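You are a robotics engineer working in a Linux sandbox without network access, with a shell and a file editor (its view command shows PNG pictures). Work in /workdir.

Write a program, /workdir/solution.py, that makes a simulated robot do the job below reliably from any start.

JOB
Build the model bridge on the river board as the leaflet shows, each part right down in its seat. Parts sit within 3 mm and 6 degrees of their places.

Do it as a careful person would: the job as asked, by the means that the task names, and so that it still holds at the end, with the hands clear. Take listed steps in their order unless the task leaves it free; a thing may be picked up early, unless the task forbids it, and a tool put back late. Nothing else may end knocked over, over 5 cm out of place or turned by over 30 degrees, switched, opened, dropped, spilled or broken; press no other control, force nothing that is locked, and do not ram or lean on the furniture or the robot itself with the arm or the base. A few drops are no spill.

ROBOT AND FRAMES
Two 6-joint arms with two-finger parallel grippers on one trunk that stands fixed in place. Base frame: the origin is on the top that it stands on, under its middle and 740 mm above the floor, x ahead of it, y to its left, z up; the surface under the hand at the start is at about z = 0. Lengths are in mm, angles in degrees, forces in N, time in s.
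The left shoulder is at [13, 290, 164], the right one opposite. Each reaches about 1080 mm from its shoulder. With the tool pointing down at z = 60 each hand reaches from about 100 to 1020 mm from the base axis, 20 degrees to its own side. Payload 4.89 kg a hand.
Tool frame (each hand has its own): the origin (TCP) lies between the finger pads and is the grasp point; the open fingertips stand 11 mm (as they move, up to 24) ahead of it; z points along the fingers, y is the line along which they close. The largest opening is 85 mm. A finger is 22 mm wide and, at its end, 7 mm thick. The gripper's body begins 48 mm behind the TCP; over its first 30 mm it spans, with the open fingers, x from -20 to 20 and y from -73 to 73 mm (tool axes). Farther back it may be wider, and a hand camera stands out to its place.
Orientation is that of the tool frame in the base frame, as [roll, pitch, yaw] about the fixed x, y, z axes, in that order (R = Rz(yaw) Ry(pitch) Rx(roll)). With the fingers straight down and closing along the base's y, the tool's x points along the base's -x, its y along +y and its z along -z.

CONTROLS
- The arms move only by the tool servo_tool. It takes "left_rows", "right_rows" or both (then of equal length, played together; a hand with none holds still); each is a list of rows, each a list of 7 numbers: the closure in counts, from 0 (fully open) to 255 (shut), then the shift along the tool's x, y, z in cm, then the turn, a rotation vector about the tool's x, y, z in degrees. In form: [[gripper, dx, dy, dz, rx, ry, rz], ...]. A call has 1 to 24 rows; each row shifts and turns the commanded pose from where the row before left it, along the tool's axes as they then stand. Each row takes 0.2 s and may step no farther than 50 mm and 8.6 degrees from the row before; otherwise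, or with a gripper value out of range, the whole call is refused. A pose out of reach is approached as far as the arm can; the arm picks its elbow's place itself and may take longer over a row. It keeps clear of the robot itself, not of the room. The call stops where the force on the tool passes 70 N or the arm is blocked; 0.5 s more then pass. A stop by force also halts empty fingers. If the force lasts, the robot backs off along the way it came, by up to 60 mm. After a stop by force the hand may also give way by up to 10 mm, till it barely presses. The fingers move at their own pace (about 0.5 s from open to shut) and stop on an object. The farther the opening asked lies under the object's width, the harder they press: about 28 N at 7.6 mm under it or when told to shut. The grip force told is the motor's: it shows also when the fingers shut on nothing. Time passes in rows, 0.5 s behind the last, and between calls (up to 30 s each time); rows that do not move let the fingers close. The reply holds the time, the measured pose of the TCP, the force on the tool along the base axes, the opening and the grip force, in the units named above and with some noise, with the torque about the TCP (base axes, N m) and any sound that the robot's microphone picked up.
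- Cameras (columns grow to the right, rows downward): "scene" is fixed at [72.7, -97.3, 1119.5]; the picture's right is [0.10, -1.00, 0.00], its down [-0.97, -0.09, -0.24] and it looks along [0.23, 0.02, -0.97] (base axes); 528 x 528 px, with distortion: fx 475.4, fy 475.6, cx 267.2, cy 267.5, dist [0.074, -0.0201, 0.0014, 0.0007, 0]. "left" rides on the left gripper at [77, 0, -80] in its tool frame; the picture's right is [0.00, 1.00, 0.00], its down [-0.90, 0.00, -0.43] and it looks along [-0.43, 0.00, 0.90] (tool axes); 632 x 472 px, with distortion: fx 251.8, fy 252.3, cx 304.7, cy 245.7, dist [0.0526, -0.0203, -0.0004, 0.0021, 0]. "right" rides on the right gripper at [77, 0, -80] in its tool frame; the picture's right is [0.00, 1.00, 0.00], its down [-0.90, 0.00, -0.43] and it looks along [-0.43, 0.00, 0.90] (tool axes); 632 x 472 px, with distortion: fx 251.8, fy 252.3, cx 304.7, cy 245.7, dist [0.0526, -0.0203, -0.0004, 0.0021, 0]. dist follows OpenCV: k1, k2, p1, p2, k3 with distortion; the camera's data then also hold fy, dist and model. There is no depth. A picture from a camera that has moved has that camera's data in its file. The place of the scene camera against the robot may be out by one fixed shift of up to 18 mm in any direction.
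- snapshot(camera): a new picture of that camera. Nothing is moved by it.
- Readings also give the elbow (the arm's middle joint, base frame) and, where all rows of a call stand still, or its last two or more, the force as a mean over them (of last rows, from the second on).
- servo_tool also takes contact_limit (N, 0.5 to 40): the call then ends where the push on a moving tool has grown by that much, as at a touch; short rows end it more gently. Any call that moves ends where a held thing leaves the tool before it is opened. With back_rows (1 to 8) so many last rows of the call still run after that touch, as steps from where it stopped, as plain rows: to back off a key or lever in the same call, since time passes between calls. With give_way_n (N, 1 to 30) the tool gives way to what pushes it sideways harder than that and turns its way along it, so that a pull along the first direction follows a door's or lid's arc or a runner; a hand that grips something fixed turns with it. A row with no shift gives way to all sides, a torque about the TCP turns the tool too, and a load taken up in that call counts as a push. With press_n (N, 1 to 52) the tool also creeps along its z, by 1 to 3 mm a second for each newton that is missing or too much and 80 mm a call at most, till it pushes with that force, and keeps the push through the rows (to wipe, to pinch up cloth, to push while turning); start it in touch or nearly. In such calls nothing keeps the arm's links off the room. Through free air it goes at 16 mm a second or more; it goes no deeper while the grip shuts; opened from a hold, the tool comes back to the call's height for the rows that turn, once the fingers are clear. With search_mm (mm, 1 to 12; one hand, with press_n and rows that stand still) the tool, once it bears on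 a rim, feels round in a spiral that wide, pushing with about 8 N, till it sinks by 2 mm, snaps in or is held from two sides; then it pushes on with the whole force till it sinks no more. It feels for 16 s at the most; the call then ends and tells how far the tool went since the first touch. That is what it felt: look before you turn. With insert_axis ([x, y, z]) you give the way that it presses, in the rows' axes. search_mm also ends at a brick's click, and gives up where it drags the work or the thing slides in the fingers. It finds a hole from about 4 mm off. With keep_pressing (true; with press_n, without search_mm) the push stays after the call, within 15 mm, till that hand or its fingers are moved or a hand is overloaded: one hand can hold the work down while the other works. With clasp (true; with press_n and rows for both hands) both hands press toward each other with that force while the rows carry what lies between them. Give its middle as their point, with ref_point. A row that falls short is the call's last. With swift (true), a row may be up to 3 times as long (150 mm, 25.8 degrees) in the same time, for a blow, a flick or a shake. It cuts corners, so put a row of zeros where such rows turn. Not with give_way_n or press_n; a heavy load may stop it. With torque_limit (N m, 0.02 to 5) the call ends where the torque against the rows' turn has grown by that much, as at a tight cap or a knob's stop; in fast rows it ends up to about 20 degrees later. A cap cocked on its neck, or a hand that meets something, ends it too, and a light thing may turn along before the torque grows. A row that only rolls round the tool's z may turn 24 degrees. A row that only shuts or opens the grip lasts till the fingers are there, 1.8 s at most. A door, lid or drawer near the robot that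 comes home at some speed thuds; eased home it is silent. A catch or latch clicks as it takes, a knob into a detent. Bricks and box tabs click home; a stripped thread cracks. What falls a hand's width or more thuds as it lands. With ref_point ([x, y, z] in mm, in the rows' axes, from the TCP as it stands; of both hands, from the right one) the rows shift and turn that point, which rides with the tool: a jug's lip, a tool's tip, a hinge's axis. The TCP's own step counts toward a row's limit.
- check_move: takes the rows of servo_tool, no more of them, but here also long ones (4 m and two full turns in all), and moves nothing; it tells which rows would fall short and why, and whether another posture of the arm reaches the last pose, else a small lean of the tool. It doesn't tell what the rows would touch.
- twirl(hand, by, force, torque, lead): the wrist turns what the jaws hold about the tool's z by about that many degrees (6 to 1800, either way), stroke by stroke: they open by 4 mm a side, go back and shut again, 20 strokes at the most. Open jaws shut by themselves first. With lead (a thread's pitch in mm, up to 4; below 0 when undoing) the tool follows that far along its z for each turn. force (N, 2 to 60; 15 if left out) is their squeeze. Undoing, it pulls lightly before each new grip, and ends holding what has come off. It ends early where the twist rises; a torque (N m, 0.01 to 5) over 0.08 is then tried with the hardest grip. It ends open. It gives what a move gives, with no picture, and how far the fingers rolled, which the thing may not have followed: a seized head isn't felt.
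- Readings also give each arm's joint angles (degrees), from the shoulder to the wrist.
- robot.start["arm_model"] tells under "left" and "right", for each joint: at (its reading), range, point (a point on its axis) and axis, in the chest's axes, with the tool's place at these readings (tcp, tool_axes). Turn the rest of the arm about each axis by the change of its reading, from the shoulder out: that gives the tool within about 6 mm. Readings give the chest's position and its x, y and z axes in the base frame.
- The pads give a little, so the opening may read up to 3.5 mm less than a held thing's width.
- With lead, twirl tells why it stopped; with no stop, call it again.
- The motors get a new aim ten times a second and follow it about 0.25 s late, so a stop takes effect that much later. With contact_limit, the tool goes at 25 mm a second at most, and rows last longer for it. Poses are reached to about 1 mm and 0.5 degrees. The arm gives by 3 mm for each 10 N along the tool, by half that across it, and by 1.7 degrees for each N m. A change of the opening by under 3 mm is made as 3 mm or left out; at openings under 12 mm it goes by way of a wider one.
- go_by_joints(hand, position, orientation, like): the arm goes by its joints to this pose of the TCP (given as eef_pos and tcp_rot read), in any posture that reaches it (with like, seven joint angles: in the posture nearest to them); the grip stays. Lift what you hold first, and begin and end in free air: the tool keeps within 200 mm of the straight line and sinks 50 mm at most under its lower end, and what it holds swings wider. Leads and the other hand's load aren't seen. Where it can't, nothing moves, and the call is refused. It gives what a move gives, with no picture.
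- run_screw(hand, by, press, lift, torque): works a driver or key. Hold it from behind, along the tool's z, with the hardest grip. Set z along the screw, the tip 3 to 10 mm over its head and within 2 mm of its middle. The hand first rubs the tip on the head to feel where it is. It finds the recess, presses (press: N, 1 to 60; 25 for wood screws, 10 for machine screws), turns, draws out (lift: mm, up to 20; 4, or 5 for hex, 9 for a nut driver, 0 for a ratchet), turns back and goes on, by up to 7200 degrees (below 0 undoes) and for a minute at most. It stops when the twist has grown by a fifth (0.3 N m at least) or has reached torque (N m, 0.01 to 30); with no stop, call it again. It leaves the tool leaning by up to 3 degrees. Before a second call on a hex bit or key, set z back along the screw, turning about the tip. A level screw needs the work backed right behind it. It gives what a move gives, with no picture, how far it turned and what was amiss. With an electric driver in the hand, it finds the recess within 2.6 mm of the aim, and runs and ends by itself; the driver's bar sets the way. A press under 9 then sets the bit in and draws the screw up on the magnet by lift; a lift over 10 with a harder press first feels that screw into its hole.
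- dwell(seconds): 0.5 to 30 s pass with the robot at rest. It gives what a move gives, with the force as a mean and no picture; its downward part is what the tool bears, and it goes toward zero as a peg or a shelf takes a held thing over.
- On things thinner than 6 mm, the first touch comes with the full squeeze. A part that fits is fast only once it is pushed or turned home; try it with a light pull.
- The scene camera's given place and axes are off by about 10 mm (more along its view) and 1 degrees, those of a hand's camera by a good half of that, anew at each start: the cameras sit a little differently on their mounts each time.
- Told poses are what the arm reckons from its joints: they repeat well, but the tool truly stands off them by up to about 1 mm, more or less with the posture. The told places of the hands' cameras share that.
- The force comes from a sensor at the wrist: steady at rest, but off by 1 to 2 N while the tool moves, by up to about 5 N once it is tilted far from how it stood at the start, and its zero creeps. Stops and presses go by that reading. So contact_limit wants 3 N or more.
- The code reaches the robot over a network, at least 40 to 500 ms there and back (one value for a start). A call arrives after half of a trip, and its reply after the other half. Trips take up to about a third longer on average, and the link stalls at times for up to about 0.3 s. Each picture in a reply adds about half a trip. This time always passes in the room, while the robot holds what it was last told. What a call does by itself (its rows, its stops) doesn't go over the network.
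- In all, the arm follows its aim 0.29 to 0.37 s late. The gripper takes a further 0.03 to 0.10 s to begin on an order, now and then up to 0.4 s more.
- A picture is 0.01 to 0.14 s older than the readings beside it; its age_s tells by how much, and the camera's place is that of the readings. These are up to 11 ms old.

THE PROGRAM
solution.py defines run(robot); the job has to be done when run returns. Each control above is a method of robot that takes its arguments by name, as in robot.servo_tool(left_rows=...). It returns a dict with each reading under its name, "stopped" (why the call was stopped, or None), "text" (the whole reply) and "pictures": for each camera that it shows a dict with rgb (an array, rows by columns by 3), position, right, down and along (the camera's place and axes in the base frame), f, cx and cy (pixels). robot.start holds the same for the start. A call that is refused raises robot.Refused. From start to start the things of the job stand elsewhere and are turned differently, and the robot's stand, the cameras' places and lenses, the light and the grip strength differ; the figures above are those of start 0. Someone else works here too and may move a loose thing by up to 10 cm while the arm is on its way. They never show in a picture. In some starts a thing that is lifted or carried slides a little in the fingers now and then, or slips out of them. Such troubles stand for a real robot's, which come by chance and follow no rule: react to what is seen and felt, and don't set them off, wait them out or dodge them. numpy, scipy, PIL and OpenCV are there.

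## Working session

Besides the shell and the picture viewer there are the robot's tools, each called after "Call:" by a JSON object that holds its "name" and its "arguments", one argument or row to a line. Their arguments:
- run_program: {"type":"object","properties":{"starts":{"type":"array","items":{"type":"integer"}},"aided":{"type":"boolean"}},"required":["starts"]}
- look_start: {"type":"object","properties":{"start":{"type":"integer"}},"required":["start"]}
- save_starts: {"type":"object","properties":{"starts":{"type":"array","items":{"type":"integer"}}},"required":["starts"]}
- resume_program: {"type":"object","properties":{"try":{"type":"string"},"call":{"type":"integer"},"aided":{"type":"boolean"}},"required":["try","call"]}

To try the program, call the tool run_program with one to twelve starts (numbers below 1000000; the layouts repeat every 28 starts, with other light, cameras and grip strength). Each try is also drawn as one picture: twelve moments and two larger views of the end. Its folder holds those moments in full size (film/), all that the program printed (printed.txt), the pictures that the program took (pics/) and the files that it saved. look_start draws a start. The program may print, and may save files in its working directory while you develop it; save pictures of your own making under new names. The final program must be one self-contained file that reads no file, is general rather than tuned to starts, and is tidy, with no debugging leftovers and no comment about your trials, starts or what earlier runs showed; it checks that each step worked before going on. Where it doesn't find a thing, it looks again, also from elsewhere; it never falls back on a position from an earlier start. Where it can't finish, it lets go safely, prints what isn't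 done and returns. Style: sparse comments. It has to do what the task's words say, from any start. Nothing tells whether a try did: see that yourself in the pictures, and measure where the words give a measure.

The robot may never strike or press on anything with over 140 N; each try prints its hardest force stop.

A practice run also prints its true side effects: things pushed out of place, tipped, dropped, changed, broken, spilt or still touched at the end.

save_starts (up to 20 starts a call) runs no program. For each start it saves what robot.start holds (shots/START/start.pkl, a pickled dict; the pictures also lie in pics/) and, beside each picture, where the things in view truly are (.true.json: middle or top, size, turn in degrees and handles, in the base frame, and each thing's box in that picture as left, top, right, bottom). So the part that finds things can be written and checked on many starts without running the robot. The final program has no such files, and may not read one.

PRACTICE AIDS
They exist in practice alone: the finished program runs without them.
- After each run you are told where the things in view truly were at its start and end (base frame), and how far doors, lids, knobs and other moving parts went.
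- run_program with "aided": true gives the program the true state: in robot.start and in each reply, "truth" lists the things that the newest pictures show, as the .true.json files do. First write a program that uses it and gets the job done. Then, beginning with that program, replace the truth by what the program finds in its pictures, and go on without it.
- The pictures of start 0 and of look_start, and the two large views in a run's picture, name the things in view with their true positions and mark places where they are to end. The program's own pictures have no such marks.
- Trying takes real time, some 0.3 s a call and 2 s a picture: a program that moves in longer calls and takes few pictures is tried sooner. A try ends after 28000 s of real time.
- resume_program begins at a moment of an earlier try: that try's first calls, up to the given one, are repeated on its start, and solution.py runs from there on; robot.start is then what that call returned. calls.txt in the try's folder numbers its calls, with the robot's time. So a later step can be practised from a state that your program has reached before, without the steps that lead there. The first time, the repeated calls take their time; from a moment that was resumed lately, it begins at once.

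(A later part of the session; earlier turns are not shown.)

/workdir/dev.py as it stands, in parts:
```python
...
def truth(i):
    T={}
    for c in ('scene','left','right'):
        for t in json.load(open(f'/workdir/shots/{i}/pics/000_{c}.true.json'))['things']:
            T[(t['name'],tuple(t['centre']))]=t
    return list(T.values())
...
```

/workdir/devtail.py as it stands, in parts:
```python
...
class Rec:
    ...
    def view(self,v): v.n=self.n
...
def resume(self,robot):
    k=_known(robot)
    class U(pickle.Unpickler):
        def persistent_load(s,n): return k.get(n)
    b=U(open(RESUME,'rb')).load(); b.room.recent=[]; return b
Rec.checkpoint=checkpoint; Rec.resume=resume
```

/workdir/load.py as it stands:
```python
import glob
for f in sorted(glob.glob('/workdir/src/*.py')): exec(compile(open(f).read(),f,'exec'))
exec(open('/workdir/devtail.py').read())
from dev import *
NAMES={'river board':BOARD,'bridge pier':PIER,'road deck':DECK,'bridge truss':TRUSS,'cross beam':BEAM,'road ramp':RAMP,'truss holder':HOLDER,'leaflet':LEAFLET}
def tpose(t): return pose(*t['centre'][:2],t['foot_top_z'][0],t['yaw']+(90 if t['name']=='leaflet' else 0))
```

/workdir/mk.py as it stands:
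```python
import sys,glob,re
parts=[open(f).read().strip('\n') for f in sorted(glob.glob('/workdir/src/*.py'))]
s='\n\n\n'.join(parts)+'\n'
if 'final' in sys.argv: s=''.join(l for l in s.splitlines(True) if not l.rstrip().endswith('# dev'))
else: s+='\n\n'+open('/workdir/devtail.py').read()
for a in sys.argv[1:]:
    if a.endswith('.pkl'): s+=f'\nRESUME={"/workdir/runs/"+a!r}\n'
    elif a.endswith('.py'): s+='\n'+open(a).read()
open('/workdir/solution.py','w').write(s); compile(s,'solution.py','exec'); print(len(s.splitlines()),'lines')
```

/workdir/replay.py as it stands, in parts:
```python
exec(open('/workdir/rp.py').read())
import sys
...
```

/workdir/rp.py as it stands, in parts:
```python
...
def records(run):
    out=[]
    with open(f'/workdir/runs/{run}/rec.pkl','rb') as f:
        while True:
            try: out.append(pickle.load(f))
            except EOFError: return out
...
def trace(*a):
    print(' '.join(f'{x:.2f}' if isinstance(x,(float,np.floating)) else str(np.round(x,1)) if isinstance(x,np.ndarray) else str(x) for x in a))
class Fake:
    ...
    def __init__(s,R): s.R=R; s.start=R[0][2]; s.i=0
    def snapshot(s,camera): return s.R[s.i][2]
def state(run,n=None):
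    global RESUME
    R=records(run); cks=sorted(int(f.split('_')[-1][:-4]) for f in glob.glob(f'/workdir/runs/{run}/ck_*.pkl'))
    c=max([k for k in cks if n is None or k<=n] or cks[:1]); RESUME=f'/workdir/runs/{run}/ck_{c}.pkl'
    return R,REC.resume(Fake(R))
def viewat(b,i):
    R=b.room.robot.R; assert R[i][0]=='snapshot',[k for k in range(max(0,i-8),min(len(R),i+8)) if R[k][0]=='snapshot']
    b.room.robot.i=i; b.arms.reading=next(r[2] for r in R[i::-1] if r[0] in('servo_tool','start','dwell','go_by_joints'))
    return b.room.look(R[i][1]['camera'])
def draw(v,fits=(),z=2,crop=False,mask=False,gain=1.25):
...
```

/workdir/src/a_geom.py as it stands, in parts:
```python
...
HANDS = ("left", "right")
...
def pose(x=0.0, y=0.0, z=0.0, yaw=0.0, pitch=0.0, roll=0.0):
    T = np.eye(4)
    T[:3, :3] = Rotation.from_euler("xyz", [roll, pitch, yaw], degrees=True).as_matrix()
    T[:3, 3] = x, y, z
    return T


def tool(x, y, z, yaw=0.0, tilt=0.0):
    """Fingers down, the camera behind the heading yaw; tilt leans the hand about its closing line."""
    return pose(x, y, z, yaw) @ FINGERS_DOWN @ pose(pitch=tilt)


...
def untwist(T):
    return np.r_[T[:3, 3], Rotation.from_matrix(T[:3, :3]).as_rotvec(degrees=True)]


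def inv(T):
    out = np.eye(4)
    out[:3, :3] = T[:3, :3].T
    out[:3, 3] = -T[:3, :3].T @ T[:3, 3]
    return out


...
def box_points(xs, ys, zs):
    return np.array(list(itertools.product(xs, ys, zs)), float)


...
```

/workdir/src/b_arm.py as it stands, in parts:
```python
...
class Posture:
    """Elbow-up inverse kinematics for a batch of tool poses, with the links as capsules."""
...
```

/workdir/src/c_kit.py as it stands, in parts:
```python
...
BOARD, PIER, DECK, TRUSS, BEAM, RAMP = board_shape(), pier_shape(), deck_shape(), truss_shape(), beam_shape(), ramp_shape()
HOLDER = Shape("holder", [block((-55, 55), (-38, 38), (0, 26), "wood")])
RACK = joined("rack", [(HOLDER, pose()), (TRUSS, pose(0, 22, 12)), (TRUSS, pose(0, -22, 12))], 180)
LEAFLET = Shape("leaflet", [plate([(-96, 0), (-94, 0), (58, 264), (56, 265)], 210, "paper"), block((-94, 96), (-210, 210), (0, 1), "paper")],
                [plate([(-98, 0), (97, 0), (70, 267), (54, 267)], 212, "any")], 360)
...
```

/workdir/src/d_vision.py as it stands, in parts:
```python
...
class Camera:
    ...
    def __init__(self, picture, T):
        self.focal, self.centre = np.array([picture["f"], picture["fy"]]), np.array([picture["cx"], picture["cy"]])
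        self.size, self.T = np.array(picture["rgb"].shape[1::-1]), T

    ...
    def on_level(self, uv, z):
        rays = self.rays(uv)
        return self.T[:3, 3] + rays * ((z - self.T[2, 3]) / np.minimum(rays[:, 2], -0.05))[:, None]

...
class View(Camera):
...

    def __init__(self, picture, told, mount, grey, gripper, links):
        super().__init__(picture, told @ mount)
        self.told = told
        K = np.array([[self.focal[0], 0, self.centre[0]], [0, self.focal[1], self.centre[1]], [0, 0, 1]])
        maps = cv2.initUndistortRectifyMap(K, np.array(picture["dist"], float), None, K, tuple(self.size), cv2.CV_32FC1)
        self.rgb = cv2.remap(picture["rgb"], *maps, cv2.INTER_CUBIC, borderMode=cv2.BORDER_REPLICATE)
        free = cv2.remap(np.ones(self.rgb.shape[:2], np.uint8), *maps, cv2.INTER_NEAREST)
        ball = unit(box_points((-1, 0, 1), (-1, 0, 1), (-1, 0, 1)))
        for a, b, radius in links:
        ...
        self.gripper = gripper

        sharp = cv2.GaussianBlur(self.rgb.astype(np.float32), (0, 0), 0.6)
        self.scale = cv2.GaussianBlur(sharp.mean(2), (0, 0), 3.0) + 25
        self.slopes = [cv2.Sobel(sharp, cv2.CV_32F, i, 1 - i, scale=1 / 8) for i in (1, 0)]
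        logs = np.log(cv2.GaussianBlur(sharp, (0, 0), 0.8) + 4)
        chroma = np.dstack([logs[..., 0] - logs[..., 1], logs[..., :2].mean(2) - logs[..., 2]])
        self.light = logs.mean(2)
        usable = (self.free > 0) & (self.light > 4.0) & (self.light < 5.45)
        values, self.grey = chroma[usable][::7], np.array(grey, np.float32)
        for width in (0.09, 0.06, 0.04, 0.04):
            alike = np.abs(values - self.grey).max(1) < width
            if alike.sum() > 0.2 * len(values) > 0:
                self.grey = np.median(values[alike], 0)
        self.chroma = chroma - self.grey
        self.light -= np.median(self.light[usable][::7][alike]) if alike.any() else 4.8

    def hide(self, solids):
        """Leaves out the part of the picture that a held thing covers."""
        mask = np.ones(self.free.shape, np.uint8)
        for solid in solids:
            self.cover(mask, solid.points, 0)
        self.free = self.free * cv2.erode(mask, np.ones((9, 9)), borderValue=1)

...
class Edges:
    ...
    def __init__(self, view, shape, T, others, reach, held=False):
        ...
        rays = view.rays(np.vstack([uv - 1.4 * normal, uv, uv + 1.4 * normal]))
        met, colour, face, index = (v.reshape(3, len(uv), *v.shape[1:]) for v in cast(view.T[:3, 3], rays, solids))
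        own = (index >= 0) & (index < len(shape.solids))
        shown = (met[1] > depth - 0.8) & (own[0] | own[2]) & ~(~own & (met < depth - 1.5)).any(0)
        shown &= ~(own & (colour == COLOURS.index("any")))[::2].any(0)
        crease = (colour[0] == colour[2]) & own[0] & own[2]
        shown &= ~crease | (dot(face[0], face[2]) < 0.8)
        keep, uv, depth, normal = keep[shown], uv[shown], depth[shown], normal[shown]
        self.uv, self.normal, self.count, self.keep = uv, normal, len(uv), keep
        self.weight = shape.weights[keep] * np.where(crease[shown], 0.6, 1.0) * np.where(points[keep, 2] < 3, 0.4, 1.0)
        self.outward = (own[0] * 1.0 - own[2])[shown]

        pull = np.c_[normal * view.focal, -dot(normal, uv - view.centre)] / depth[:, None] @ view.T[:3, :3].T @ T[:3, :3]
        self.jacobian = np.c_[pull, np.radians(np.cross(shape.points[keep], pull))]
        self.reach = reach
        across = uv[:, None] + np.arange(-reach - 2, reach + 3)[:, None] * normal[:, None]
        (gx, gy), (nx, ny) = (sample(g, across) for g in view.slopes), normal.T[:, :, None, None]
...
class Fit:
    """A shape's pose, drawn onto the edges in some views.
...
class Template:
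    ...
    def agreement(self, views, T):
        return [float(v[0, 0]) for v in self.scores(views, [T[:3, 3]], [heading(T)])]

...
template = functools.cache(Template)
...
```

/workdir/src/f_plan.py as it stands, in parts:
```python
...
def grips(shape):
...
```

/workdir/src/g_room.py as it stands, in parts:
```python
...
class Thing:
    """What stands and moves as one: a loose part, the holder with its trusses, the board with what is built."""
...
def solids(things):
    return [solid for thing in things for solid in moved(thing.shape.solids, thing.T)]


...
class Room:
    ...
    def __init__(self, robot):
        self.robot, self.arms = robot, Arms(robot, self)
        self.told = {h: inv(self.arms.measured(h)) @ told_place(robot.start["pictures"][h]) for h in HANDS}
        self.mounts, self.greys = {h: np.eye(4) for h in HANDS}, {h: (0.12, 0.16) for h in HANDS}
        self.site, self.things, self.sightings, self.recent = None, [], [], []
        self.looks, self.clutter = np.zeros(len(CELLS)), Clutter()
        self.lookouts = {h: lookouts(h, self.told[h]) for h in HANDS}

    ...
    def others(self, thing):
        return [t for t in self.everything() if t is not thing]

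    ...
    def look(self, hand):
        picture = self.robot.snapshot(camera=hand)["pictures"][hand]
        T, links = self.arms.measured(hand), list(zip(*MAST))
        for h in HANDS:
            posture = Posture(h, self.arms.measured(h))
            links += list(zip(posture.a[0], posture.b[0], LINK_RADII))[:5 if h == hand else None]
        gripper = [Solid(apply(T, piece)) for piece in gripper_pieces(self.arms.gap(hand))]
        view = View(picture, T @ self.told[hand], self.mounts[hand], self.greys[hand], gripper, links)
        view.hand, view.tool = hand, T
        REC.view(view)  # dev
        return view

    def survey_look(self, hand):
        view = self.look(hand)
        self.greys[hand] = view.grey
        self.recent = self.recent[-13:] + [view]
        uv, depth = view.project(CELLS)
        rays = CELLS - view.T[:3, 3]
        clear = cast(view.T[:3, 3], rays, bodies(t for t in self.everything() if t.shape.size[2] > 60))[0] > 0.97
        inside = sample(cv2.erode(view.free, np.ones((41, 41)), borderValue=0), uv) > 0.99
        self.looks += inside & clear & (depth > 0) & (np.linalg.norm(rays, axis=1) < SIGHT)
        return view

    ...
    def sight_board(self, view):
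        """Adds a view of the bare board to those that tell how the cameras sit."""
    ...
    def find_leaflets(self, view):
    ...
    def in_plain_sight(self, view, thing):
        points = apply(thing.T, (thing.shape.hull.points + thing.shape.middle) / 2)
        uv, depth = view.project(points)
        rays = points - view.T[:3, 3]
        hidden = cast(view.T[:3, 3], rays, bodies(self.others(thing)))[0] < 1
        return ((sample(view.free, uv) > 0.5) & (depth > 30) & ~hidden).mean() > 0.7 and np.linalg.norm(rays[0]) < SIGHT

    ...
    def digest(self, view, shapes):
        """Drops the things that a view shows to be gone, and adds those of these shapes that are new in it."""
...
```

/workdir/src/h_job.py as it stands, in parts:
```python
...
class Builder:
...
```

```bash
cd /workdir && head -30 runs/012_start9/trace.txt | cut -c1-120; cat > t_a.py <<'E'
exec(open('/workdir/rp.py').read())
ims=[]
for run,ids in (('012_start9',None),):
    R,b=state(run)
    sn=[i for i,r in enumerate(R) if r[0]=='snapshot']
    print(sn)
    for i in sn[:16]:
        v=viewat(b,i)
        im=cv2.resize(cv2.cvtColor(v.rgb,cv2.COLOR_RGB2BGR),None,fx=0.6,fy=0.6,interpolation=cv2.INTER_AREA)
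        cv2.putText(im,f'{i} {v.hand} {v.grey[0]:.2f} {v.grey[1]:.2f}',(5,15),0,0.5,(0,255,0),1); ims.append(im)
cv2.imwrite('v/a.png',np.vstack([np.hstack(ims[i:i+4]) for i in range(0,16,4)]))
E
python t_a.py
```

```text
#4 lookout left [260.0 0.0 325.0] 360.00
#5 board left 416 0.87 [293.9 24.8] 88.73 [-0.0 -1.1 2.4 -0.1 0.1 0.1]
#8 lookout left [390.0 0.0 325.0] 180.00
#11 lookout left [390.0 130.0 325.0] 180.00
#14 lookout left [390.0 0.0 325.0] 180.00
#17 lookout right [390.0 -260.0 325.0] 300.00
#22 board left 410 0.89 [294.6 23.7] 88.59 [-0.5 -1.3 2.6 -0.2 0.0 0.2]
#25 board left 246 0.89 [297.0 22.7] 88.55 [-1.5 0.2 3.3 -0.3 0.0 0.2]
#28 board left 297 0.90 [297.0 22.8] 88.62 [-1.5 0.2 3.3 -0.3 0.0 0.1]
#31 board left 188 0.89 [296.9 22.9] 88.71 [-1.6 0.1 3.2 -0.3 0.1 0.1]
#36 board right 410 0.87 [296.9 22.9] 88.76 [-1.3 0.1 -1.9 0.0 -0.0 0.2]
#39 board right 250 0.85 [296.7 23.1] 88.76 [-1.0 -1.4 -2.6 -0.2 0.0 0.2]
#42 board right 310 0.88 [296.7 23.1] 88.80 [-1.0 -1.1 -2.6 -0.1 0.0 0.1]
#45 board right 193 0.87 [296.7 23.1] 88.79 [-0.9 -1.1 -2.6 -0.1 -0.0 0.1]
#45 found beam [321.9 -261.3] 119.90 0.79 0.89 1.00
#45 found beam [245.6 -307.1] 90.18 0.83 0.95 1.00
#45 found deck [323.6 456.5] 177.33 0.83 0.22 0.95
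#47 lookout left [390.0 520.0 325.0] 60.00
#48 doubt deck 0.70 -0.15 1.00 330
#48 gone deck [323.6 456.5] -0.14
#50 lookout right [130.0 0.0 325.0] 360.00
#53 lookout right [0.0 -130.0 325.0] 360.00
#56 lookout right [390.0 -520.0 325.0] 300.00
#59 lookout left [0.0 130.0 325.0] 360.00
#62 lookout left [0.0 650.0 325.0] 360.00
#65 lookout right [130.0 -650.0 325.0] 300.00
#66 leaflet [-90.8 -918.4] 0.47 0.33 0.59
#68 lookout left [260.0 650.0 325.0] 360.00
#71 lookout left [0.0 130.0 325.0] 300.00
#75 lookout right [0.0 -130.0 325.0] 180.00
[5, 9, 12, 15, 18, 22, 25, 28, 31, 36, 39, 42, 45, 48, 51, 54, 57, 60, 63, 66, 69, 72, 76, 79, 82, 85, 88, 91, 94, 97, 100]
```

View /workdir/v/a.png

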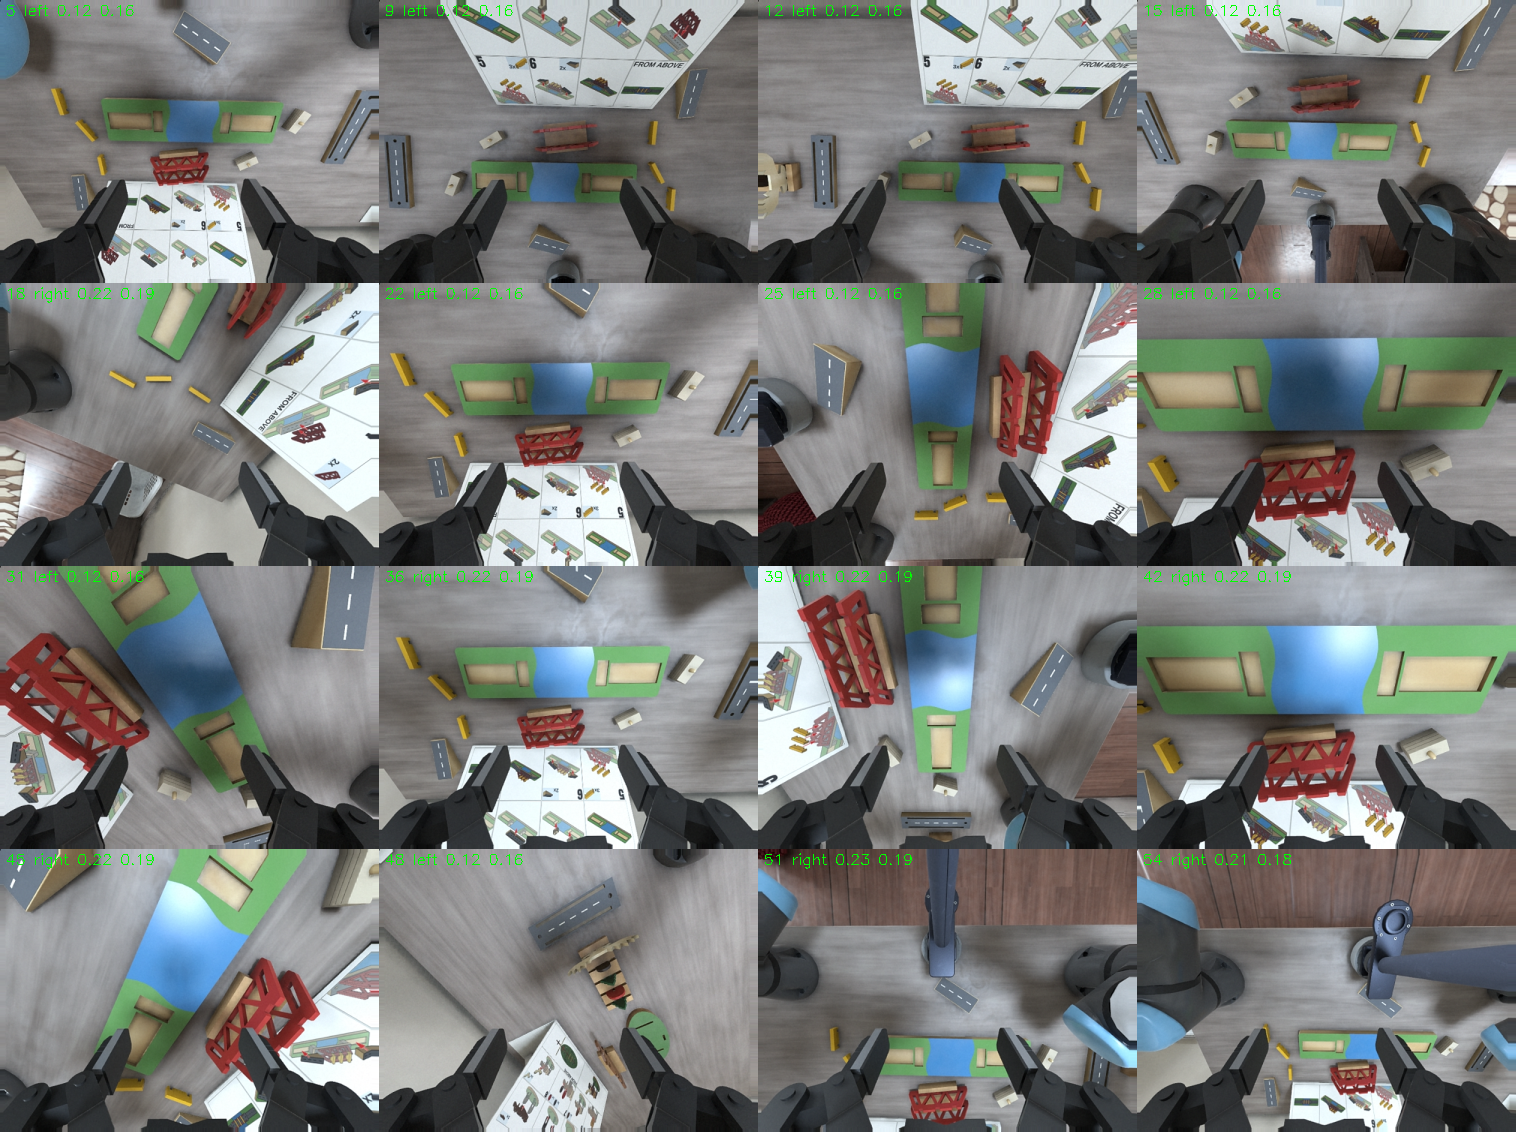

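```bash
cd /workdir && cat > t_a.py <<'E'
exec(open('/workdir/rp.py').read())
def mode(v):
    uv=box_points(np.arange(4,632,6),np.arange(4,472,6),(0,))[:,:2]
    P=v.on_level(uv,0); u,w=uv.astype(int).T
    ok=(v.free[w,u]>0)&(P[:,0]>-60)&(P[:,0]<450)&(np.abs(P[:,1])<520)
    c=(v.chroma+v.grey)[w,u][ok]
    H=np.histogram2d(*c.T,bins=(np.arange(-.2,.5,.01),np.arange(-.3,.6,.01)))[0]
    H=ndimage.gaussian_filter(H,2); i,j=np.unravel_index(H.argmax(),H.shape); m=np.array([-.195+.01*i,-.295+.01*j])
    al=np.abs(c-m).max(1)<0.04
    return np.r_[np.median(c[al],0),al.sum()/len(uv)] if al.any() else np.zeros(3)
for run in sorted(glob.glob('runs/01[12]_*')):
    run=run[5:]; R=records(run); b=Builder(Fake(R))
    sn=[i for i,r in enumerate(R) if r[0]=='snapshot'][:22]
    out={'left':[],'right':[]}
    for i in sn:
        v=viewat(b,i); out[v.hand].append(mode(v))
    for h in HANDS:
        a=np.array(out[h]); print(run,h,np.round(np.median(a,0),2),'min',np.round(a.min(0),2),'max',np.round(a.max(0),2))
E
python t_a.py
```

```text
011_start0 left [0.09 0.12 0.38] min [0.07 0.11 0.1 ] max [0.09 0.13 0.45]
011_start0 right [0.09 0.14 0.33] min [0.09 0.14 0.2 ] max [0.09 0.15 0.4 ]
011_start2 left [0.14 0.19 0.33] min [0.13 0.17 0.19] max [0.14 0.19 0.43]
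011_start2 right [0.15 0.22 0.31] min [0.15 0.21 0.19] max [0.16 0.22 0.37]
012_start10 left [0.11 0.16 0.32] min [0.1  0.14 0.15] max [0.12 0.17 0.49]
012_start10 right [0.11 0.17 0.27] min [0.1  0.15 0.16] max [0.11 0.17 0.36]
012_start11 left [0.15 0.26 0.27] min [0.15 0.25 0.14] max [0.16 0.27 0.33]
012_start11 right [0.17 0.29 0.24] min [0.16 0.26 0.04] max [0.19 0.3  0.31]
012_start12 left [0.1  0.15 0.32] min [0.08 0.12 0.21] max [0.11 0.15 0.43]
012_start12 right [0.11 0.15 0.34] min [0.1  0.14 0.26] max [0.12 0.17 0.41]
012_start13 left [0.08 0.09 0.24] min [-0.01 -0.02  0.12] max [0.1  0.12 0.49]
012_start13 right [0.11 0.11 0.14] min [0.1  0.1  0.08] max [0.11 0.12 0.27]
012_start3 left [0.09 0.13 0.23] min [0.08 0.1  0.1 ] max [0.1  0.15 0.37]
012_start3 right [0.07 0.08 0.3 ] min [0.06 0.07 0.2 ] max [0.09 0.11 0.43]
012_start4 left [0.15 0.26 0.36] min [0.14 0.24 0.2 ] max [0.15 0.27 0.45]
012_start4 right [0.16 0.25 0.26] min [0.06 0.11 0.18] max [0.17 0.26 0.38]
012_start5 left [0.11 0.11 0.18] min [0.09 0.07 0.12] max [0.13 0.14 0.23]
012_start5 right [0.15 0.17 0.18] min [0.15 0.17 0.14] max [0.16 0.18 0.21]
012_start6 left [0.11 0.19 0.38] min [0.1  0.17 0.14] max [0.13 0.21 0.46]
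012_start6 right [0.07 0.14 0.31] min [0.06 0.11 0.17] max [0.09 0.17 0.4 ]
012_start8 left [0.13 0.19 0.27] min [0.11 0.17 0.17] max [0.14 0.22 0.34]
012_start8 right [0.14 0.21 0.26] min [0.14 0.2  0.15] max [0.16 0.24 0.39]
012_start9 left [0.01 0.   0.22] min [-0.   -0.02  0.04] max [0.02 0.01 0.35]
012_start9 right [-0.01 -0.02  0.18] min [-0.02 -0.04  0.04] max [0.01 0.01 0.27]
```

```bash
cd /workdir && python - <<'E'
import re
p='src/d_vision.py'; s=open(p).read()
old=s[s.index("        usable = (self.free > 0) & (self.light > 4.0)"):s.index("    def hide(self, solids):")]
new='''
        # The table's tint is the commonest one in front of the robot; the camera's earlier pictures have a say too.
        u, v = box_points(np.arange(0, self.size[0], 5), np.arange(0, self.size[1], 5), (0,)).astype(int).T[:2]
        x, y, _ = self.on_level(np.c_[u, v], 0).T
        table = (self.free[v, u] > 0) & (x > -60) & (x < 450) & (np.abs(y) < 520)
        bins = np.arange(-0.2, 0.45, 0.01)
        counts = ndimage.gaussian_filter(np.histogram2d(*chroma[v, u][table].T, bins=(bins, bins))[0], 2)
        if table.mean() > 0.2 or not tints:
            tints.append(bins[np.array(np.unravel_index(counts.argmax(), counts.shape))] + 0.005)
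        self.grey = np.median(tints, 0).astype(np.float32)
        alike = (self.free[v, u] > 0) & (np.abs(chroma[v, u] - self.grey).max(1) < 0.04)
        if alike.mean() > 0.05:
            self.grey = np.median(chroma[v, u][alike], 0)
        self.chroma = chroma - self.grey
        self.light -= np.median(self.light[v, u][alike]) if alike.any() else 4.8

'''
s=s.replace(old,new).replace("def __init__(self, picture, told, mount, grey, gripper, links):","def __init__(self, picture, told, mount, tints, gripper, links):")
s=s.replace("self.uv, self.normal, self.count, self.keep = uv, normal, len(uv), keep","self.uv, self.normal, self.count = uv, normal, len(uv)")
open(p,'w').write(s)
p='src/g_room.py'; s=open(p).read()
s=s.replace("self.mounts, self.greys = {h: np.eye(4) for h in HANDS}, {h: (0.12, 0.16) for h in HANDS}","self.mounts, self.tints = {h: np.eye(4) for h in HANDS}, {h: [] for h in HANDS}")
s=s.replace("self.greys[hand], gripper","self.tints[hand], gripper").replace("        self.greys[hand] = view.grey\n","")
open(p,'w').write(s)
p='devtail.py'; s=open(p).read()
s=s.replace("b.room.recent=[]; return b","b.room.recent=[]\n    if not hasattr(b.room,'tints'): b.room.tints={h:[] for h in HANDS}\n    return b")
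open(p,'w').write(s)
E
python mk.py; cat load.py replay.py dev.py
```

```text
1575 lines
import glob
for f in sorted(glob.glob('/workdir/src/*.py')): exec(compile(open(f).read(),f,'exec'))
exec(open('/workdir/devtail.py').read())
from dev import *
NAMES={'river board':BOARD,'bridge pier':PIER,'road deck':DECK,'bridge truss':TRUSS,'cross beam':BEAM,'road ramp':RAMP,'truss holder':HOLDER,'leaflet':LEAFLET}
def tpose(t): return pose(*t['centre'][:2],t['foot_top_z'][0],t['yaw']+(90 if t['name']=='leaflet' else 0))
exec(open('/workdir/rp.py').read())
import sys
# offline: rebuild the survey knowledge from a record and draw the clutter map
def survey(run):
    R=records(run); room=Room(Fake(R)); b=type('B',(),{})(); b.room=room; b.arms=room.arms
    ck=min(int(f.split('_')[-1][:-4]) for f in glob.glob(f'/workdir/runs/{run}/ck_*.pkl'))
    for i in range(ck+1):
        if R[i][0]=='snapshot':
            v=viewat(b,i); room.recent.append(v); room.sight_board(v)
    for v in room.recent: room.find_leaflets(v)
    for v in room.recent: room.digest(v,(RACK,DECK,RAMP,BEAM,PIER))
    t=time.time()
    for v in room.recent: room.carve(v)
    print('carve',(time.time()-t)/len(room.recent))
    return room
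def cmap(room):
    g=room.clutter.gaps; H=((g<0)*np.arange(1,8)).max(2); im=cv2.applyColorMap((H*45).astype(np.uint8)[::-1,::-1],cv2.COLORMAP_HOT)
    im[(~room.clutter.empty[...,0]&~room.clutter.suspect[...,0]&(H==0))[::-1,::-1]]=(70,40,40)
    im=cv2.resize(im,None,fx=6,fy=6,interpolation=cv2.INTER_NEAREST)
    for s in bodies(room.everything()):
        p=s.points; cv2.polylines(im,[cv2.convexHull(np.c_[(966-p[:,1])/2,(698-p[:,0])/2].astype(np.int32))],True,(0,255,0))
    return im
if __name__=='__main__': mont([cmap(survey(r)) for r in sys.argv[1:]],'v/a.png',2)
import pickle,json,cv2,numpy as np
from mont import mont
np.set_printoptions(precision=2,suppress=True,linewidth=160)
def start(i): return pickle.load(open(f'/workdir/shots/{i}/start.pkl','rb'))
def truth(i):
    T={}
    for c in ('scene','left','right'):
        for t in json.load(open(f'/workdir/shots/{i}/pics/000_{c}.true.json'))['things']:
            T[(t['name'],tuple(t['centre']))]=t
    return list(T.values())
def proj(p,P):
    R=np.array([p['right'],p['down'],p['along']]);Q=(np.array(P,float).reshape(-1,3)-p['position'])@R.T
    K=np.array([[p['f'],0,p['cx']],[0,p['fy'],p['cy']],[0,0,1]])
    return cv2.projectPoints(Q,np.zeros(3),np.zeros(3),K,np.array(p['dist']))[0].reshape(-1,2)
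```

```bash
cd /workdir && cat > ev.py <<'E'
exec(open('/workdir/rp.py').read())
import sys,io,contextlib
def survey(run,quiet=True):
    R=records(run); b=Builder(Fake(R)); room=b.room
    cks=[int(f.split('_')[-1][:-4]) for f in glob.glob(f'/workdir/runs/{run}/ck_*.pkl')]
    ck=min(cks+[len(R)-1]); views=[]
    with contextlib.redirect_stdout(io.StringIO()):
        for i in range(ck+1):
            if R[i][0]=='snapshot':
                v=viewat(b,i); v.i=i; room.recent.append(v)
                if len(room.recent)<14: room.sight_board(v)
    return b
def truths(run):
    s=int(run.split('start')[1]); out=[]
    for t in truth(s):
        sh=NAMES.get(t['name'])
        if sh in (PIER,DECK,BEAM,RAMP): out.append(Thing(sh,tpose(t)))
        if sh is HOLDER: out.append(Thing(RACK,tpose(t)))
    return out
if __name__=='__main__':
  for run in sys.argv[1:]:
    b=survey(run); room=b.room; tr=truths(run); room.things=tr; st={}
    for v in room.recent:
        for t in tr:
            if room.in_plain_sight(v,t):
                f=Fit([v],t.shape,t.T,(5,5,.7,.25,.25,4),solids(room.others(t)),(4,4,0,0,0,3)); c,s=template(t.shape).agreement([v],f.T)
                st.setdefault(t.shape.name,[]).append((f.support,c))
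    room.things=[]
    with contextlib.redirect_stdout(io.StringIO()):
        for v in room.recent: room.find_leaflets(v)
        for v in room.recent: room.digest(v,(RACK,DECK,RAMP,BEAM,PIER))
    miss=[t.shape.name for t in tr if not any(u.shape is t.shape and np.linalg.norm(u.T[:2,3]-t.T[:2,3])<5 for u in room.things)]
    extra=[(t.shape.name,t.T[:2,3].round()) for t in room.things if t.shape is not LEAFLET and not any(u.shape is t.shape and np.linalg.norm(u.T[:2,3]-t.T[:2,3])<5 for u in tr)]
    print(run,' '.join(f'{k} s{np.min(a,0)[0]:.2f}/{np.median(a,0)[0]:.2f} c{np.min(a,0)[1]:.2f}/{np.median(a,0)[1]:.2f}' for k,a in sorted(st.items())),'MISS',miss,'EXTRA',extra,flush=True)
E
(python ev.py 011_start0 011_start2 012_start3 012_start4 012_start5 012_start6 > v/e1.txt 2>&1 &  python ev.py 012_start8 012_start9 012_start10 012_start11 012_start12 012_start13 > v/e2.txt 2>&1; wait); cat v/e1.txt v/e2.txt
```

```text
011_start0 beam s0.64/0.82 c0.82/0.91 deck s0.58/0.72 c0.64/0.65 pier s0.66/0.79 c0.49/0.52 rack s0.61/0.68 c0.77/0.84 ramp s0.57/0.70 c0.76/0.83 MISS [] EXTRA []
011_start2 beam s0.70/0.81 c0.85/0.94 pier s0.61/0.71 c0.85/0.88 rack s0.57/0.63 c0.66/0.88 ramp s0.63/0.67 c0.87/0.88 MISS [] EXTRA []
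012_start3 beam s0.59/0.76 c0.79/0.92 deck s0.68/0.68 c0.63/0.63 pier s0.59/0.63 c0.81/0.93 rack s0.51/0.58 c0.68/0.84 ramp s0.71/0.71 c0.75/0.75 MISS [] EXTRA []
012_start4 beam s0.70/0.78 c0.84/0.93 pier s0.56/0.63 c0.71/0.82 rack s0.58/0.64 c0.80/0.84 ramp s0.58/0.63 c0.82/0.84 MISS [] EXTRA []
012_start5 beam s0.54/0.70 c0.60/0.93 deck s0.56/0.61 c0.59/0.63 pier s0.59/0.66 c0.93/0.94 rack s0.56/0.60 c0.51/0.82 ramp s0.56/0.65 c0.74/0.82 MISS [] EXTRA [('beam', array([  75., -283.]))]
012_start6 beam s0.67/0.76 c0.83/0.91 deck s0.50/0.59 c0.61/0.61 pier s0.50/0.59 c0.63/0.75 rack s0.50/0.56 c0.74/0.80 ramp s0.49/0.62 c0.69/0.79 MISS [] EXTRA []
012_start8 beam s0.76/0.87 c0.90/0.94 deck s0.65/0.72 c0.62/0.67 pier s0.50/0.62 c0.61/0.90 rack s0.50/0.58 c0.82/0.87 ramp s0.57/0.69 c0.57/0.79 MISS [] EXTRA []
012_start9 beam s0.70/0.82 c0.87/0.91 deck s0.73/0.74 c0.58/0.62 pier s0.55/0.65 c0.85/0.89 rack s0.54/0.63 c0.25/0.82 ramp s0.67/0.79 c0.74/0.78 MISS [] EXTRA []
012_start10 beam s0.69/0.77 c0.56/0.91 deck s0.57/0.57 c0.68/0.68 pier s0.44/0.63 c0.80/0.89 rack s0.46/0.60 c0.70/0.82 ramp s0.58/0.64 c0.77/0.80 MISS [] EXTRA []
012_start11 beam s0.73/0.84 c0.89/0.94 deck s0.55/0.63 c0.60/0.65 pier s0.49/0.61 c0.81/0.86 rack s0.55/0.64 c0.48/0.81 ramp s0.51/0.59 c0.71/0.79 MISS [] EXTRA []
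012_start12 beam s0.56/0.76 c0.67/0.78 pier s0.32/0.54 c0.75/0.88 rack s0.46/0.58 c0.40/0.82 ramp s0.59/0.61 c0.74/0.83 MISS [] EXTRA []
012_start13 beam s0.67/0.76 c0.85/0.95 deck s0.60/0.62 c0.63/0.64 pier s0.36/0.54 c0.86/0.90 rack s0.51/0.57 c0.55/0.86 ramp s0.72/0.72 c0.82/0.82 MISS [] EXTRA []
```

```bash
cd /workdir && cat > t_a.py <<'E'
exec(open('/workdir/rp.py').read())
R=records('012_start11')
for i in (41,50,51):
    r=R[i][2]; print(i,R[i][0],{k:r[k] for k in r if k.startswith('left') and ('pos' in k or 'rot' in k or 'joint' in k or 'elbow' in k)} if R[i][0]!='check_move' else r['text'])
r=R[51][2]; T=pose(*r['left_eef_pos'],*r['left_tcp_rot'][::-1]); P=Posture('left',T); print(P.pan,P.lift,P.bend,P.roll); print(np.c_[P.a[0],P.b[0]].round())
E
python t_a.py; python - <<'E'
import cv2,glob,numpy as np
f=sorted(glob.glob('/workdir/runs/012_start11/film/*'))
print(f)
ims=[cv2.resize(cv2.imread(x),(528,528)) for x in f[-4:]]
cv2.imwrite('/workdir/v/a.png',np.hstack(ims[:3]))
E
```

```text
41 check_move every row is in reach
50 check_move every row is in reach
51 servo_tool {'left_eef_pos': [137.2, 652.9, 325.0], 'left_tcp_rot': [-179.7, 0.6, 179.9], 'left_joint angles': [-105.3, -40.7, 0.0, 118.7, 77.5, 89.5, -105.4], 'left_elbow': [140.0, 155.0, 486.0], "left joints allow a turn about the tool's z of": [70.0, -280.0]}
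[105.35] [-40.73] [118.7] [-105.46]
[[ 60. 420.   0.  60. 420. 184.]
 [ 97. 430. 164. 212. 462. 164.]
 [193. 457. 164. 262. 205. 467.]
 [159. 160. 486. 275. 191. 486.]
 [140. 154. 486.  39. 524. 568.]
 [ 19. 519. 568. 154. 556. 568.]
 [164. 548. 568. 132. 664. 567.]
 [134. 654. 587. 135. 654. 507.]
 [135. 654. 507. 136. 653. 410.]
 [137. 605. 360. 137. 701. 360.]
 [ 96. 653. 425.  54. 654. 416.]]
['/workdir/runs/012_start11/film/00_0s.png', '/workdir/runs/012_start11/film/01_6s.png', '/workdir/runs/012_start11/film/02_13s.png', '/workdir/runs/012_start11/film/03_26s.png', '/workdir/runs/012_start11/film/04_31s.png', '/workdir/runs/012_start11/film/05_36s.png', '/workdir/runs/012_start11/film/06_45s.png', '/workdir/runs/012_start11/film/07_52s.png', '/workdir/runs/012_start11/film/08_59s.png', '/workdir/runs/012_start11/film/09_75s.png', '/workdir/runs/012_start11/film/10_81s.png', '/workdir/runs/012_start11/film/11_81s.png']
```

View /workdir/runs/012_start11/film.png

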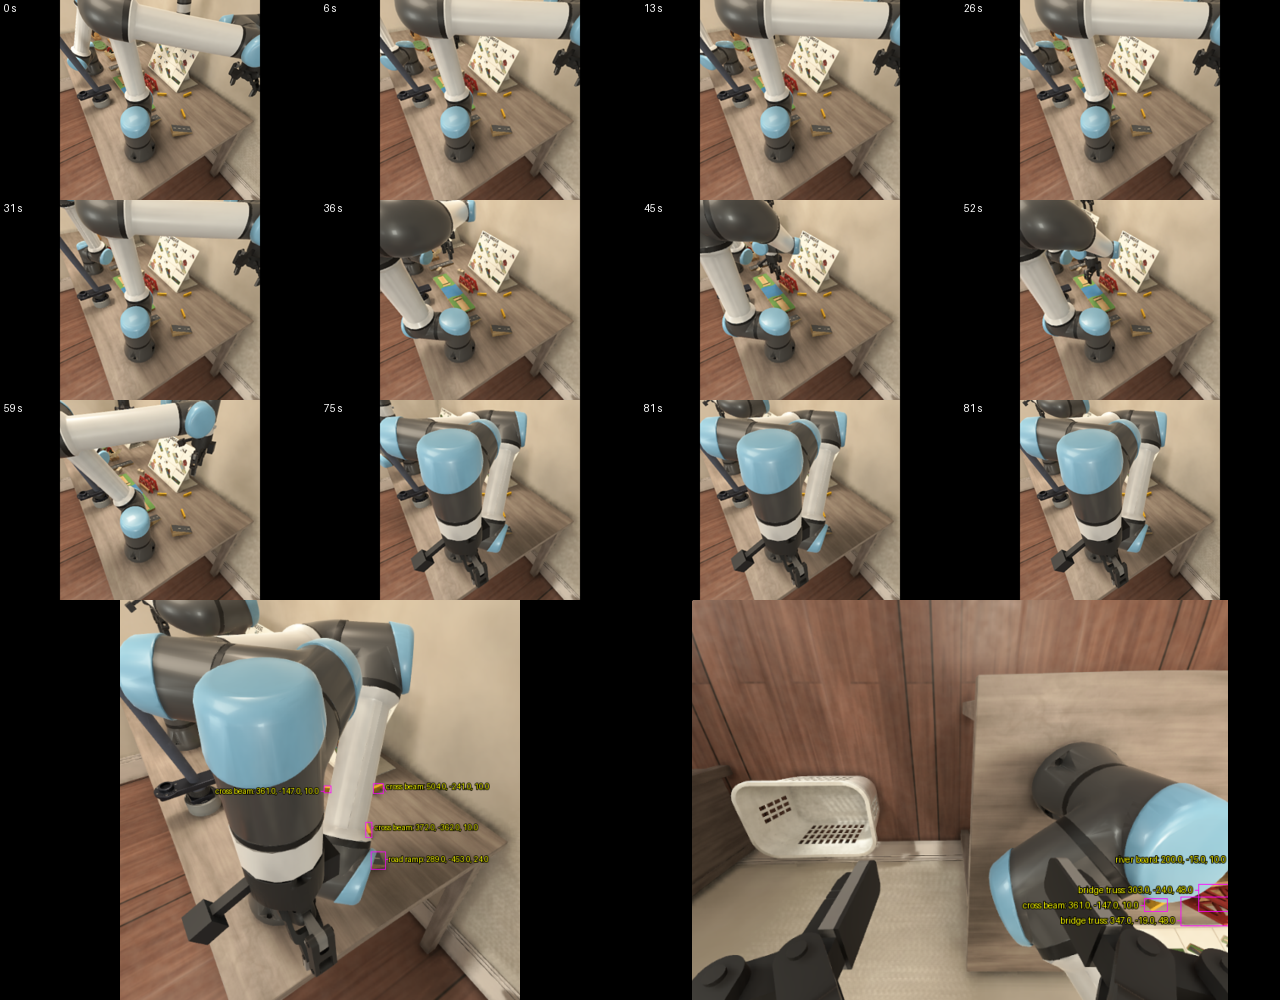

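```bash
cd /workdir && cat > t_a.py <<'E'
exec(open('/workdir/rp.py').read())
R,b=state('012_start10',136)
v=viewat(b,146)
g=[g for g in grips(TRUSS)]
best=None
for gr in g[:2]+g[9:10]:
    guess=v.tool@inv(gr.T); print(untwist(gr.T))
gr=[x for x in g if x.cost==0]
ims=[]
for dz in (0,-9.7):
    f=Fit([v],TRUSS,v.tool@inv(gr[0].T)@pose(z=dz),(0.6,.3,.6,.4,1,.4),solids([b.room.site]),held=True); f.held=True; f.others=solids([b.room.site])
    print(f.support,f.count); ims.append(draw(v,[f],z=2,gain=1.6)[:,380:860])
cv2.imwrite('v/a.png',np.hstack(ims))
E
python t_a.py; grep -h " held" runs/01[12]_*/trace.txt | python -c "
import sys,re
for l in sys.stdin:
    n=[float(x) for x in re.findall(r'-?\d+\.?\d*',l)]
    if n[9]>n[2]+0.03 or n[2]<0.55: print(l.strip())"
```

```text
[  0.     0.    68.13   0.   180.     0.  ]
[   2.45    0.     69.68   -0.   -170.     -0.  ]
[  0.     0.    68.13 180.    -0.     0.  ]
0.6880034265625805 208
0.7415925690314857 202Traceback (most recent call last):
  File "<string>", line 5, in <module>
    if n[9]>n[2]+0.03 or n[2]<0.55: print(l.strip())
       ~^^^
IndexError: list index out of range
```

View /workdir/v/a.png

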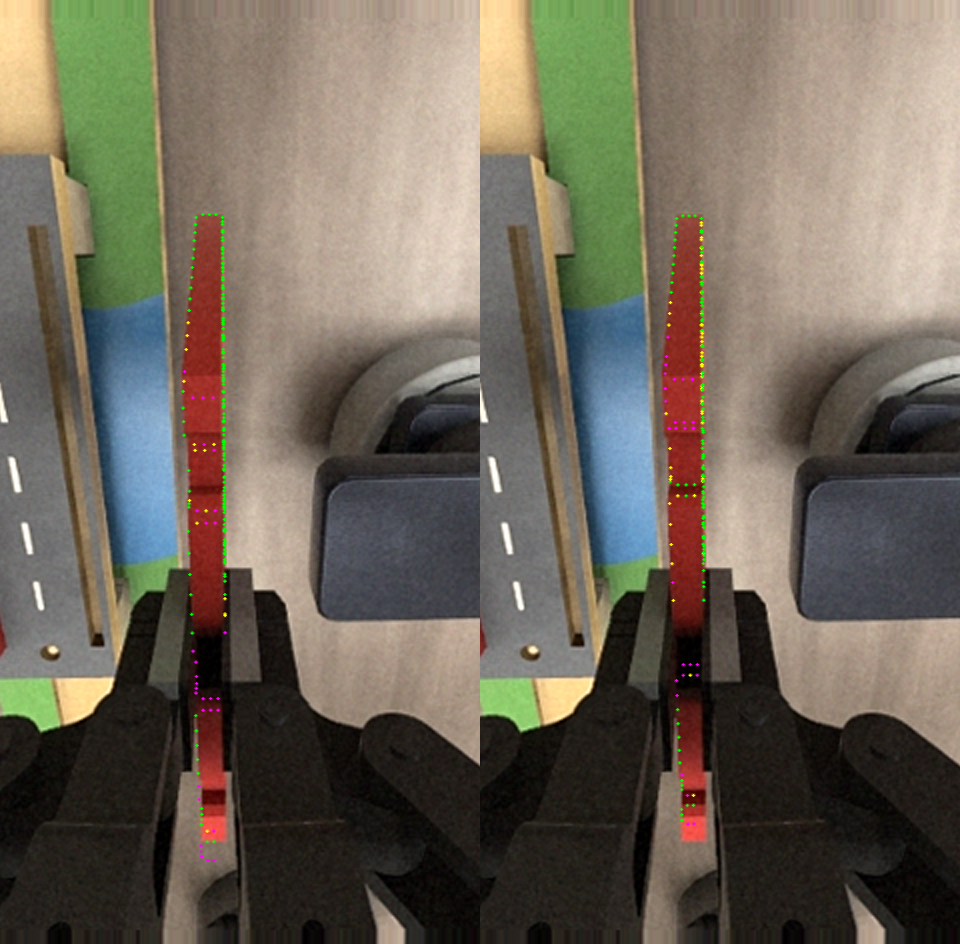

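```bash
cd /workdir && grep -h -A9 "move truss" runs/01[12]_*/trace.txt | grep "held\|down" | cut -c1-120 | head -24; cat > t_a.py <<'E'
exec(open('/workdir/rp.py').read())
import re
ims=[]
for run in ('012_start10','011_start0','012_start8'):
    L=open(f'runs/{run}/trace.txt').read().split('\n')
    for k,l in enumerate(L):
        if 'move truss' in l and len(ims)<6:
            i=next(int(x.split()[0][1:]) for x in L[k:] if ' held' in x)
            R,b=state(run,i); v=viewat(b,i)
            fits=[Fit([v],TRUSS,v.tool@inv(g.T),(0.6,.3,.6,.4,1,.4),solids([b.room.site]),held=True) for g in grips(TRUSS) if g.cost<3]
            f=max(fits,key=lambda f:f.support+(f.count>150)); f.held=True; f.others=solids([b.room.site])
            print(run,i,f.support,f.count,untwist(inv(f.T)@v.tool)); ims.append(draw(v,[f],z=2,gain=1.6)[100:,500:740])
cv2.imwrite('v/a.png',np.hstack(ims))
E
python t_a.py
```

```text
#109  held 201 0.82 [0.4 -0.1 0.1 -0.1 -0.0 0.0] 0.82 [0.4 -0.1 0.1 -0.2 -0.1 0.0]
#112  held 201 0.81 [0.0 0.0 0.0 0.0 -0.1 -0.0] 0.81 [0.0 0.0 0.1 0.0 -0.1 -0.0]
#114  down [0.1 0.5 8.3 10.0 0.1 0.3] [0.3 -0.1 0.6] True
#130  held 201 0.82 [0.0 -0.0 0.0 -0.1 0.1 -0.0] 0.82 [0.0 -0.0 0.1 -0.1 0.1 -0.0]
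#133  held 201 0.85 [0.1 0.0 -0.1 0.0 -0.0 0.0] 0.85 [0.1 0.0 -0.2 0.0 -0.0 0.0]
#135  down [-0.1 -1.7 8.8 -9.9 0.1 0.1] [-0.2 0.1 -0.1] True
#125  held 206 0.68 [1.2 0.2 -1.1 -0.4 -0.5 0.2] 0.74 [1.3 0.1 -5.9 -0.5 -1.2 0.3]
#128  held 207 0.76 [0.0 0.1 -0.1 0.0 0.1 0.1] 0.74 [0.3 0.2 1.4 0.1 -1.5 0.1]
#130  down [0.2 0.5 9.2 10.0 -0.1 0.1] [0.3 -0.4 0.7] True
#146  held 206 0.72 [0.7 0.2 0.6 -0.5 -1.4 0.3] 0.78 [-0.0 -0.2 -9.7 -0.6 0.7 0.2]
#149  held 207 0.70 [-0.0 0.1 -0.1 0.1 0.0 0.0] 0.72 [0.2 0.1 -0.2 0.1 -2.7 0.0]
#151  down [0.2 -0.1 12.6 -9.8 -0.2 -0.1] [-0.3 0.7 -1.5] True
#132  held 107 0.74 [0.0 0.2 -0.2 -0.1 0.2 0.1] 0.74 [0.0 0.2 -0.2 -0.1 0.2 0.1]
#135  held 107 0.73 [0.1 0.0 -0.0 0.0 -0.1 0.1] 0.72 [0.1 0.0 -0.1 0.0 -0.1 0.1]
#137  down [0.7 1.4 8.6 10.0 -0.0 -0.1] [0.0 0.2 0.3] True
#153  held 106 0.73 [0.2 0.2 0.0 -0.0 -0.1 0.2] 0.73 [0.2 0.2 0.1 -0.0 -0.1 0.2]
#156  held 107 0.75 [0.1 0.2 0.1 0.1 0.0 0.2] 0.75 [0.1 0.2 0.1 0.1 0.0 0.2]
#158  down [0.4 -1.2 8.2 -9.9 -0.2 -0.1] [0.3 -0.6 0.3] True
#117  held 104 0.78 [-0.3 -0.1 0.1 -0.1 0.2 -0.0] 0.78 [-0.3 -0.1 0.1 -0.1 0.2 -0.0]
#120  held 102 0.77 [0.2 -0.1 -0.1 -0.0 -0.2 -0.1] 0.77 [0.2 -0.1 -0.1 -0.0 -0.2 -0.0]
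#122  down [-0.2 0.9 8.5 10.0 0.2 0.2] [-0.7 -0.2 -0.8] True
#119  held 171 0.73 [0.9 0.3 0.3 -0.1 -0.8 -0.1] 0.72 [0.9 0.3 0.3 -0.1 -0.8 -0.1]
#122  held 182 0.65 [-0.2 0.0 0.1 0.0 0.0 -0.1] 0.63 [0.4 -0.3 4.7 -0.6 -1.8 -0.1]
#124  down [0.0 0.9 10.1 10.1 -0.1 -0.1] [-1.5 -0.2 1.5] True
012_start10 125 0.6828723138957113 206 [  0.66   0.77  69.6  179.55  -0.36   0.55]
012_start10 146 0.6880034265625807 208 [  0.11   0.78  69.07 179.44  -0.36   0.13]
011_start0 109 0.8230190204189445 201 [   0.44   -0.12   67.9    -0.   -179.96   -0.24]
011_start0 130 0.8212852577699402 201 [   0.08   -0.12   67.88    0.02 -179.98   -0.2 ]
012_start8 109 0.7780253786712019 106 [  -0.45   -0.29   67.54   -0.12 -179.86    0.1 ]
012_start8 130 0.7832807446185838 106 [   0.77   -0.27   67.57   -0.11 -179.63    0.1 ]
```

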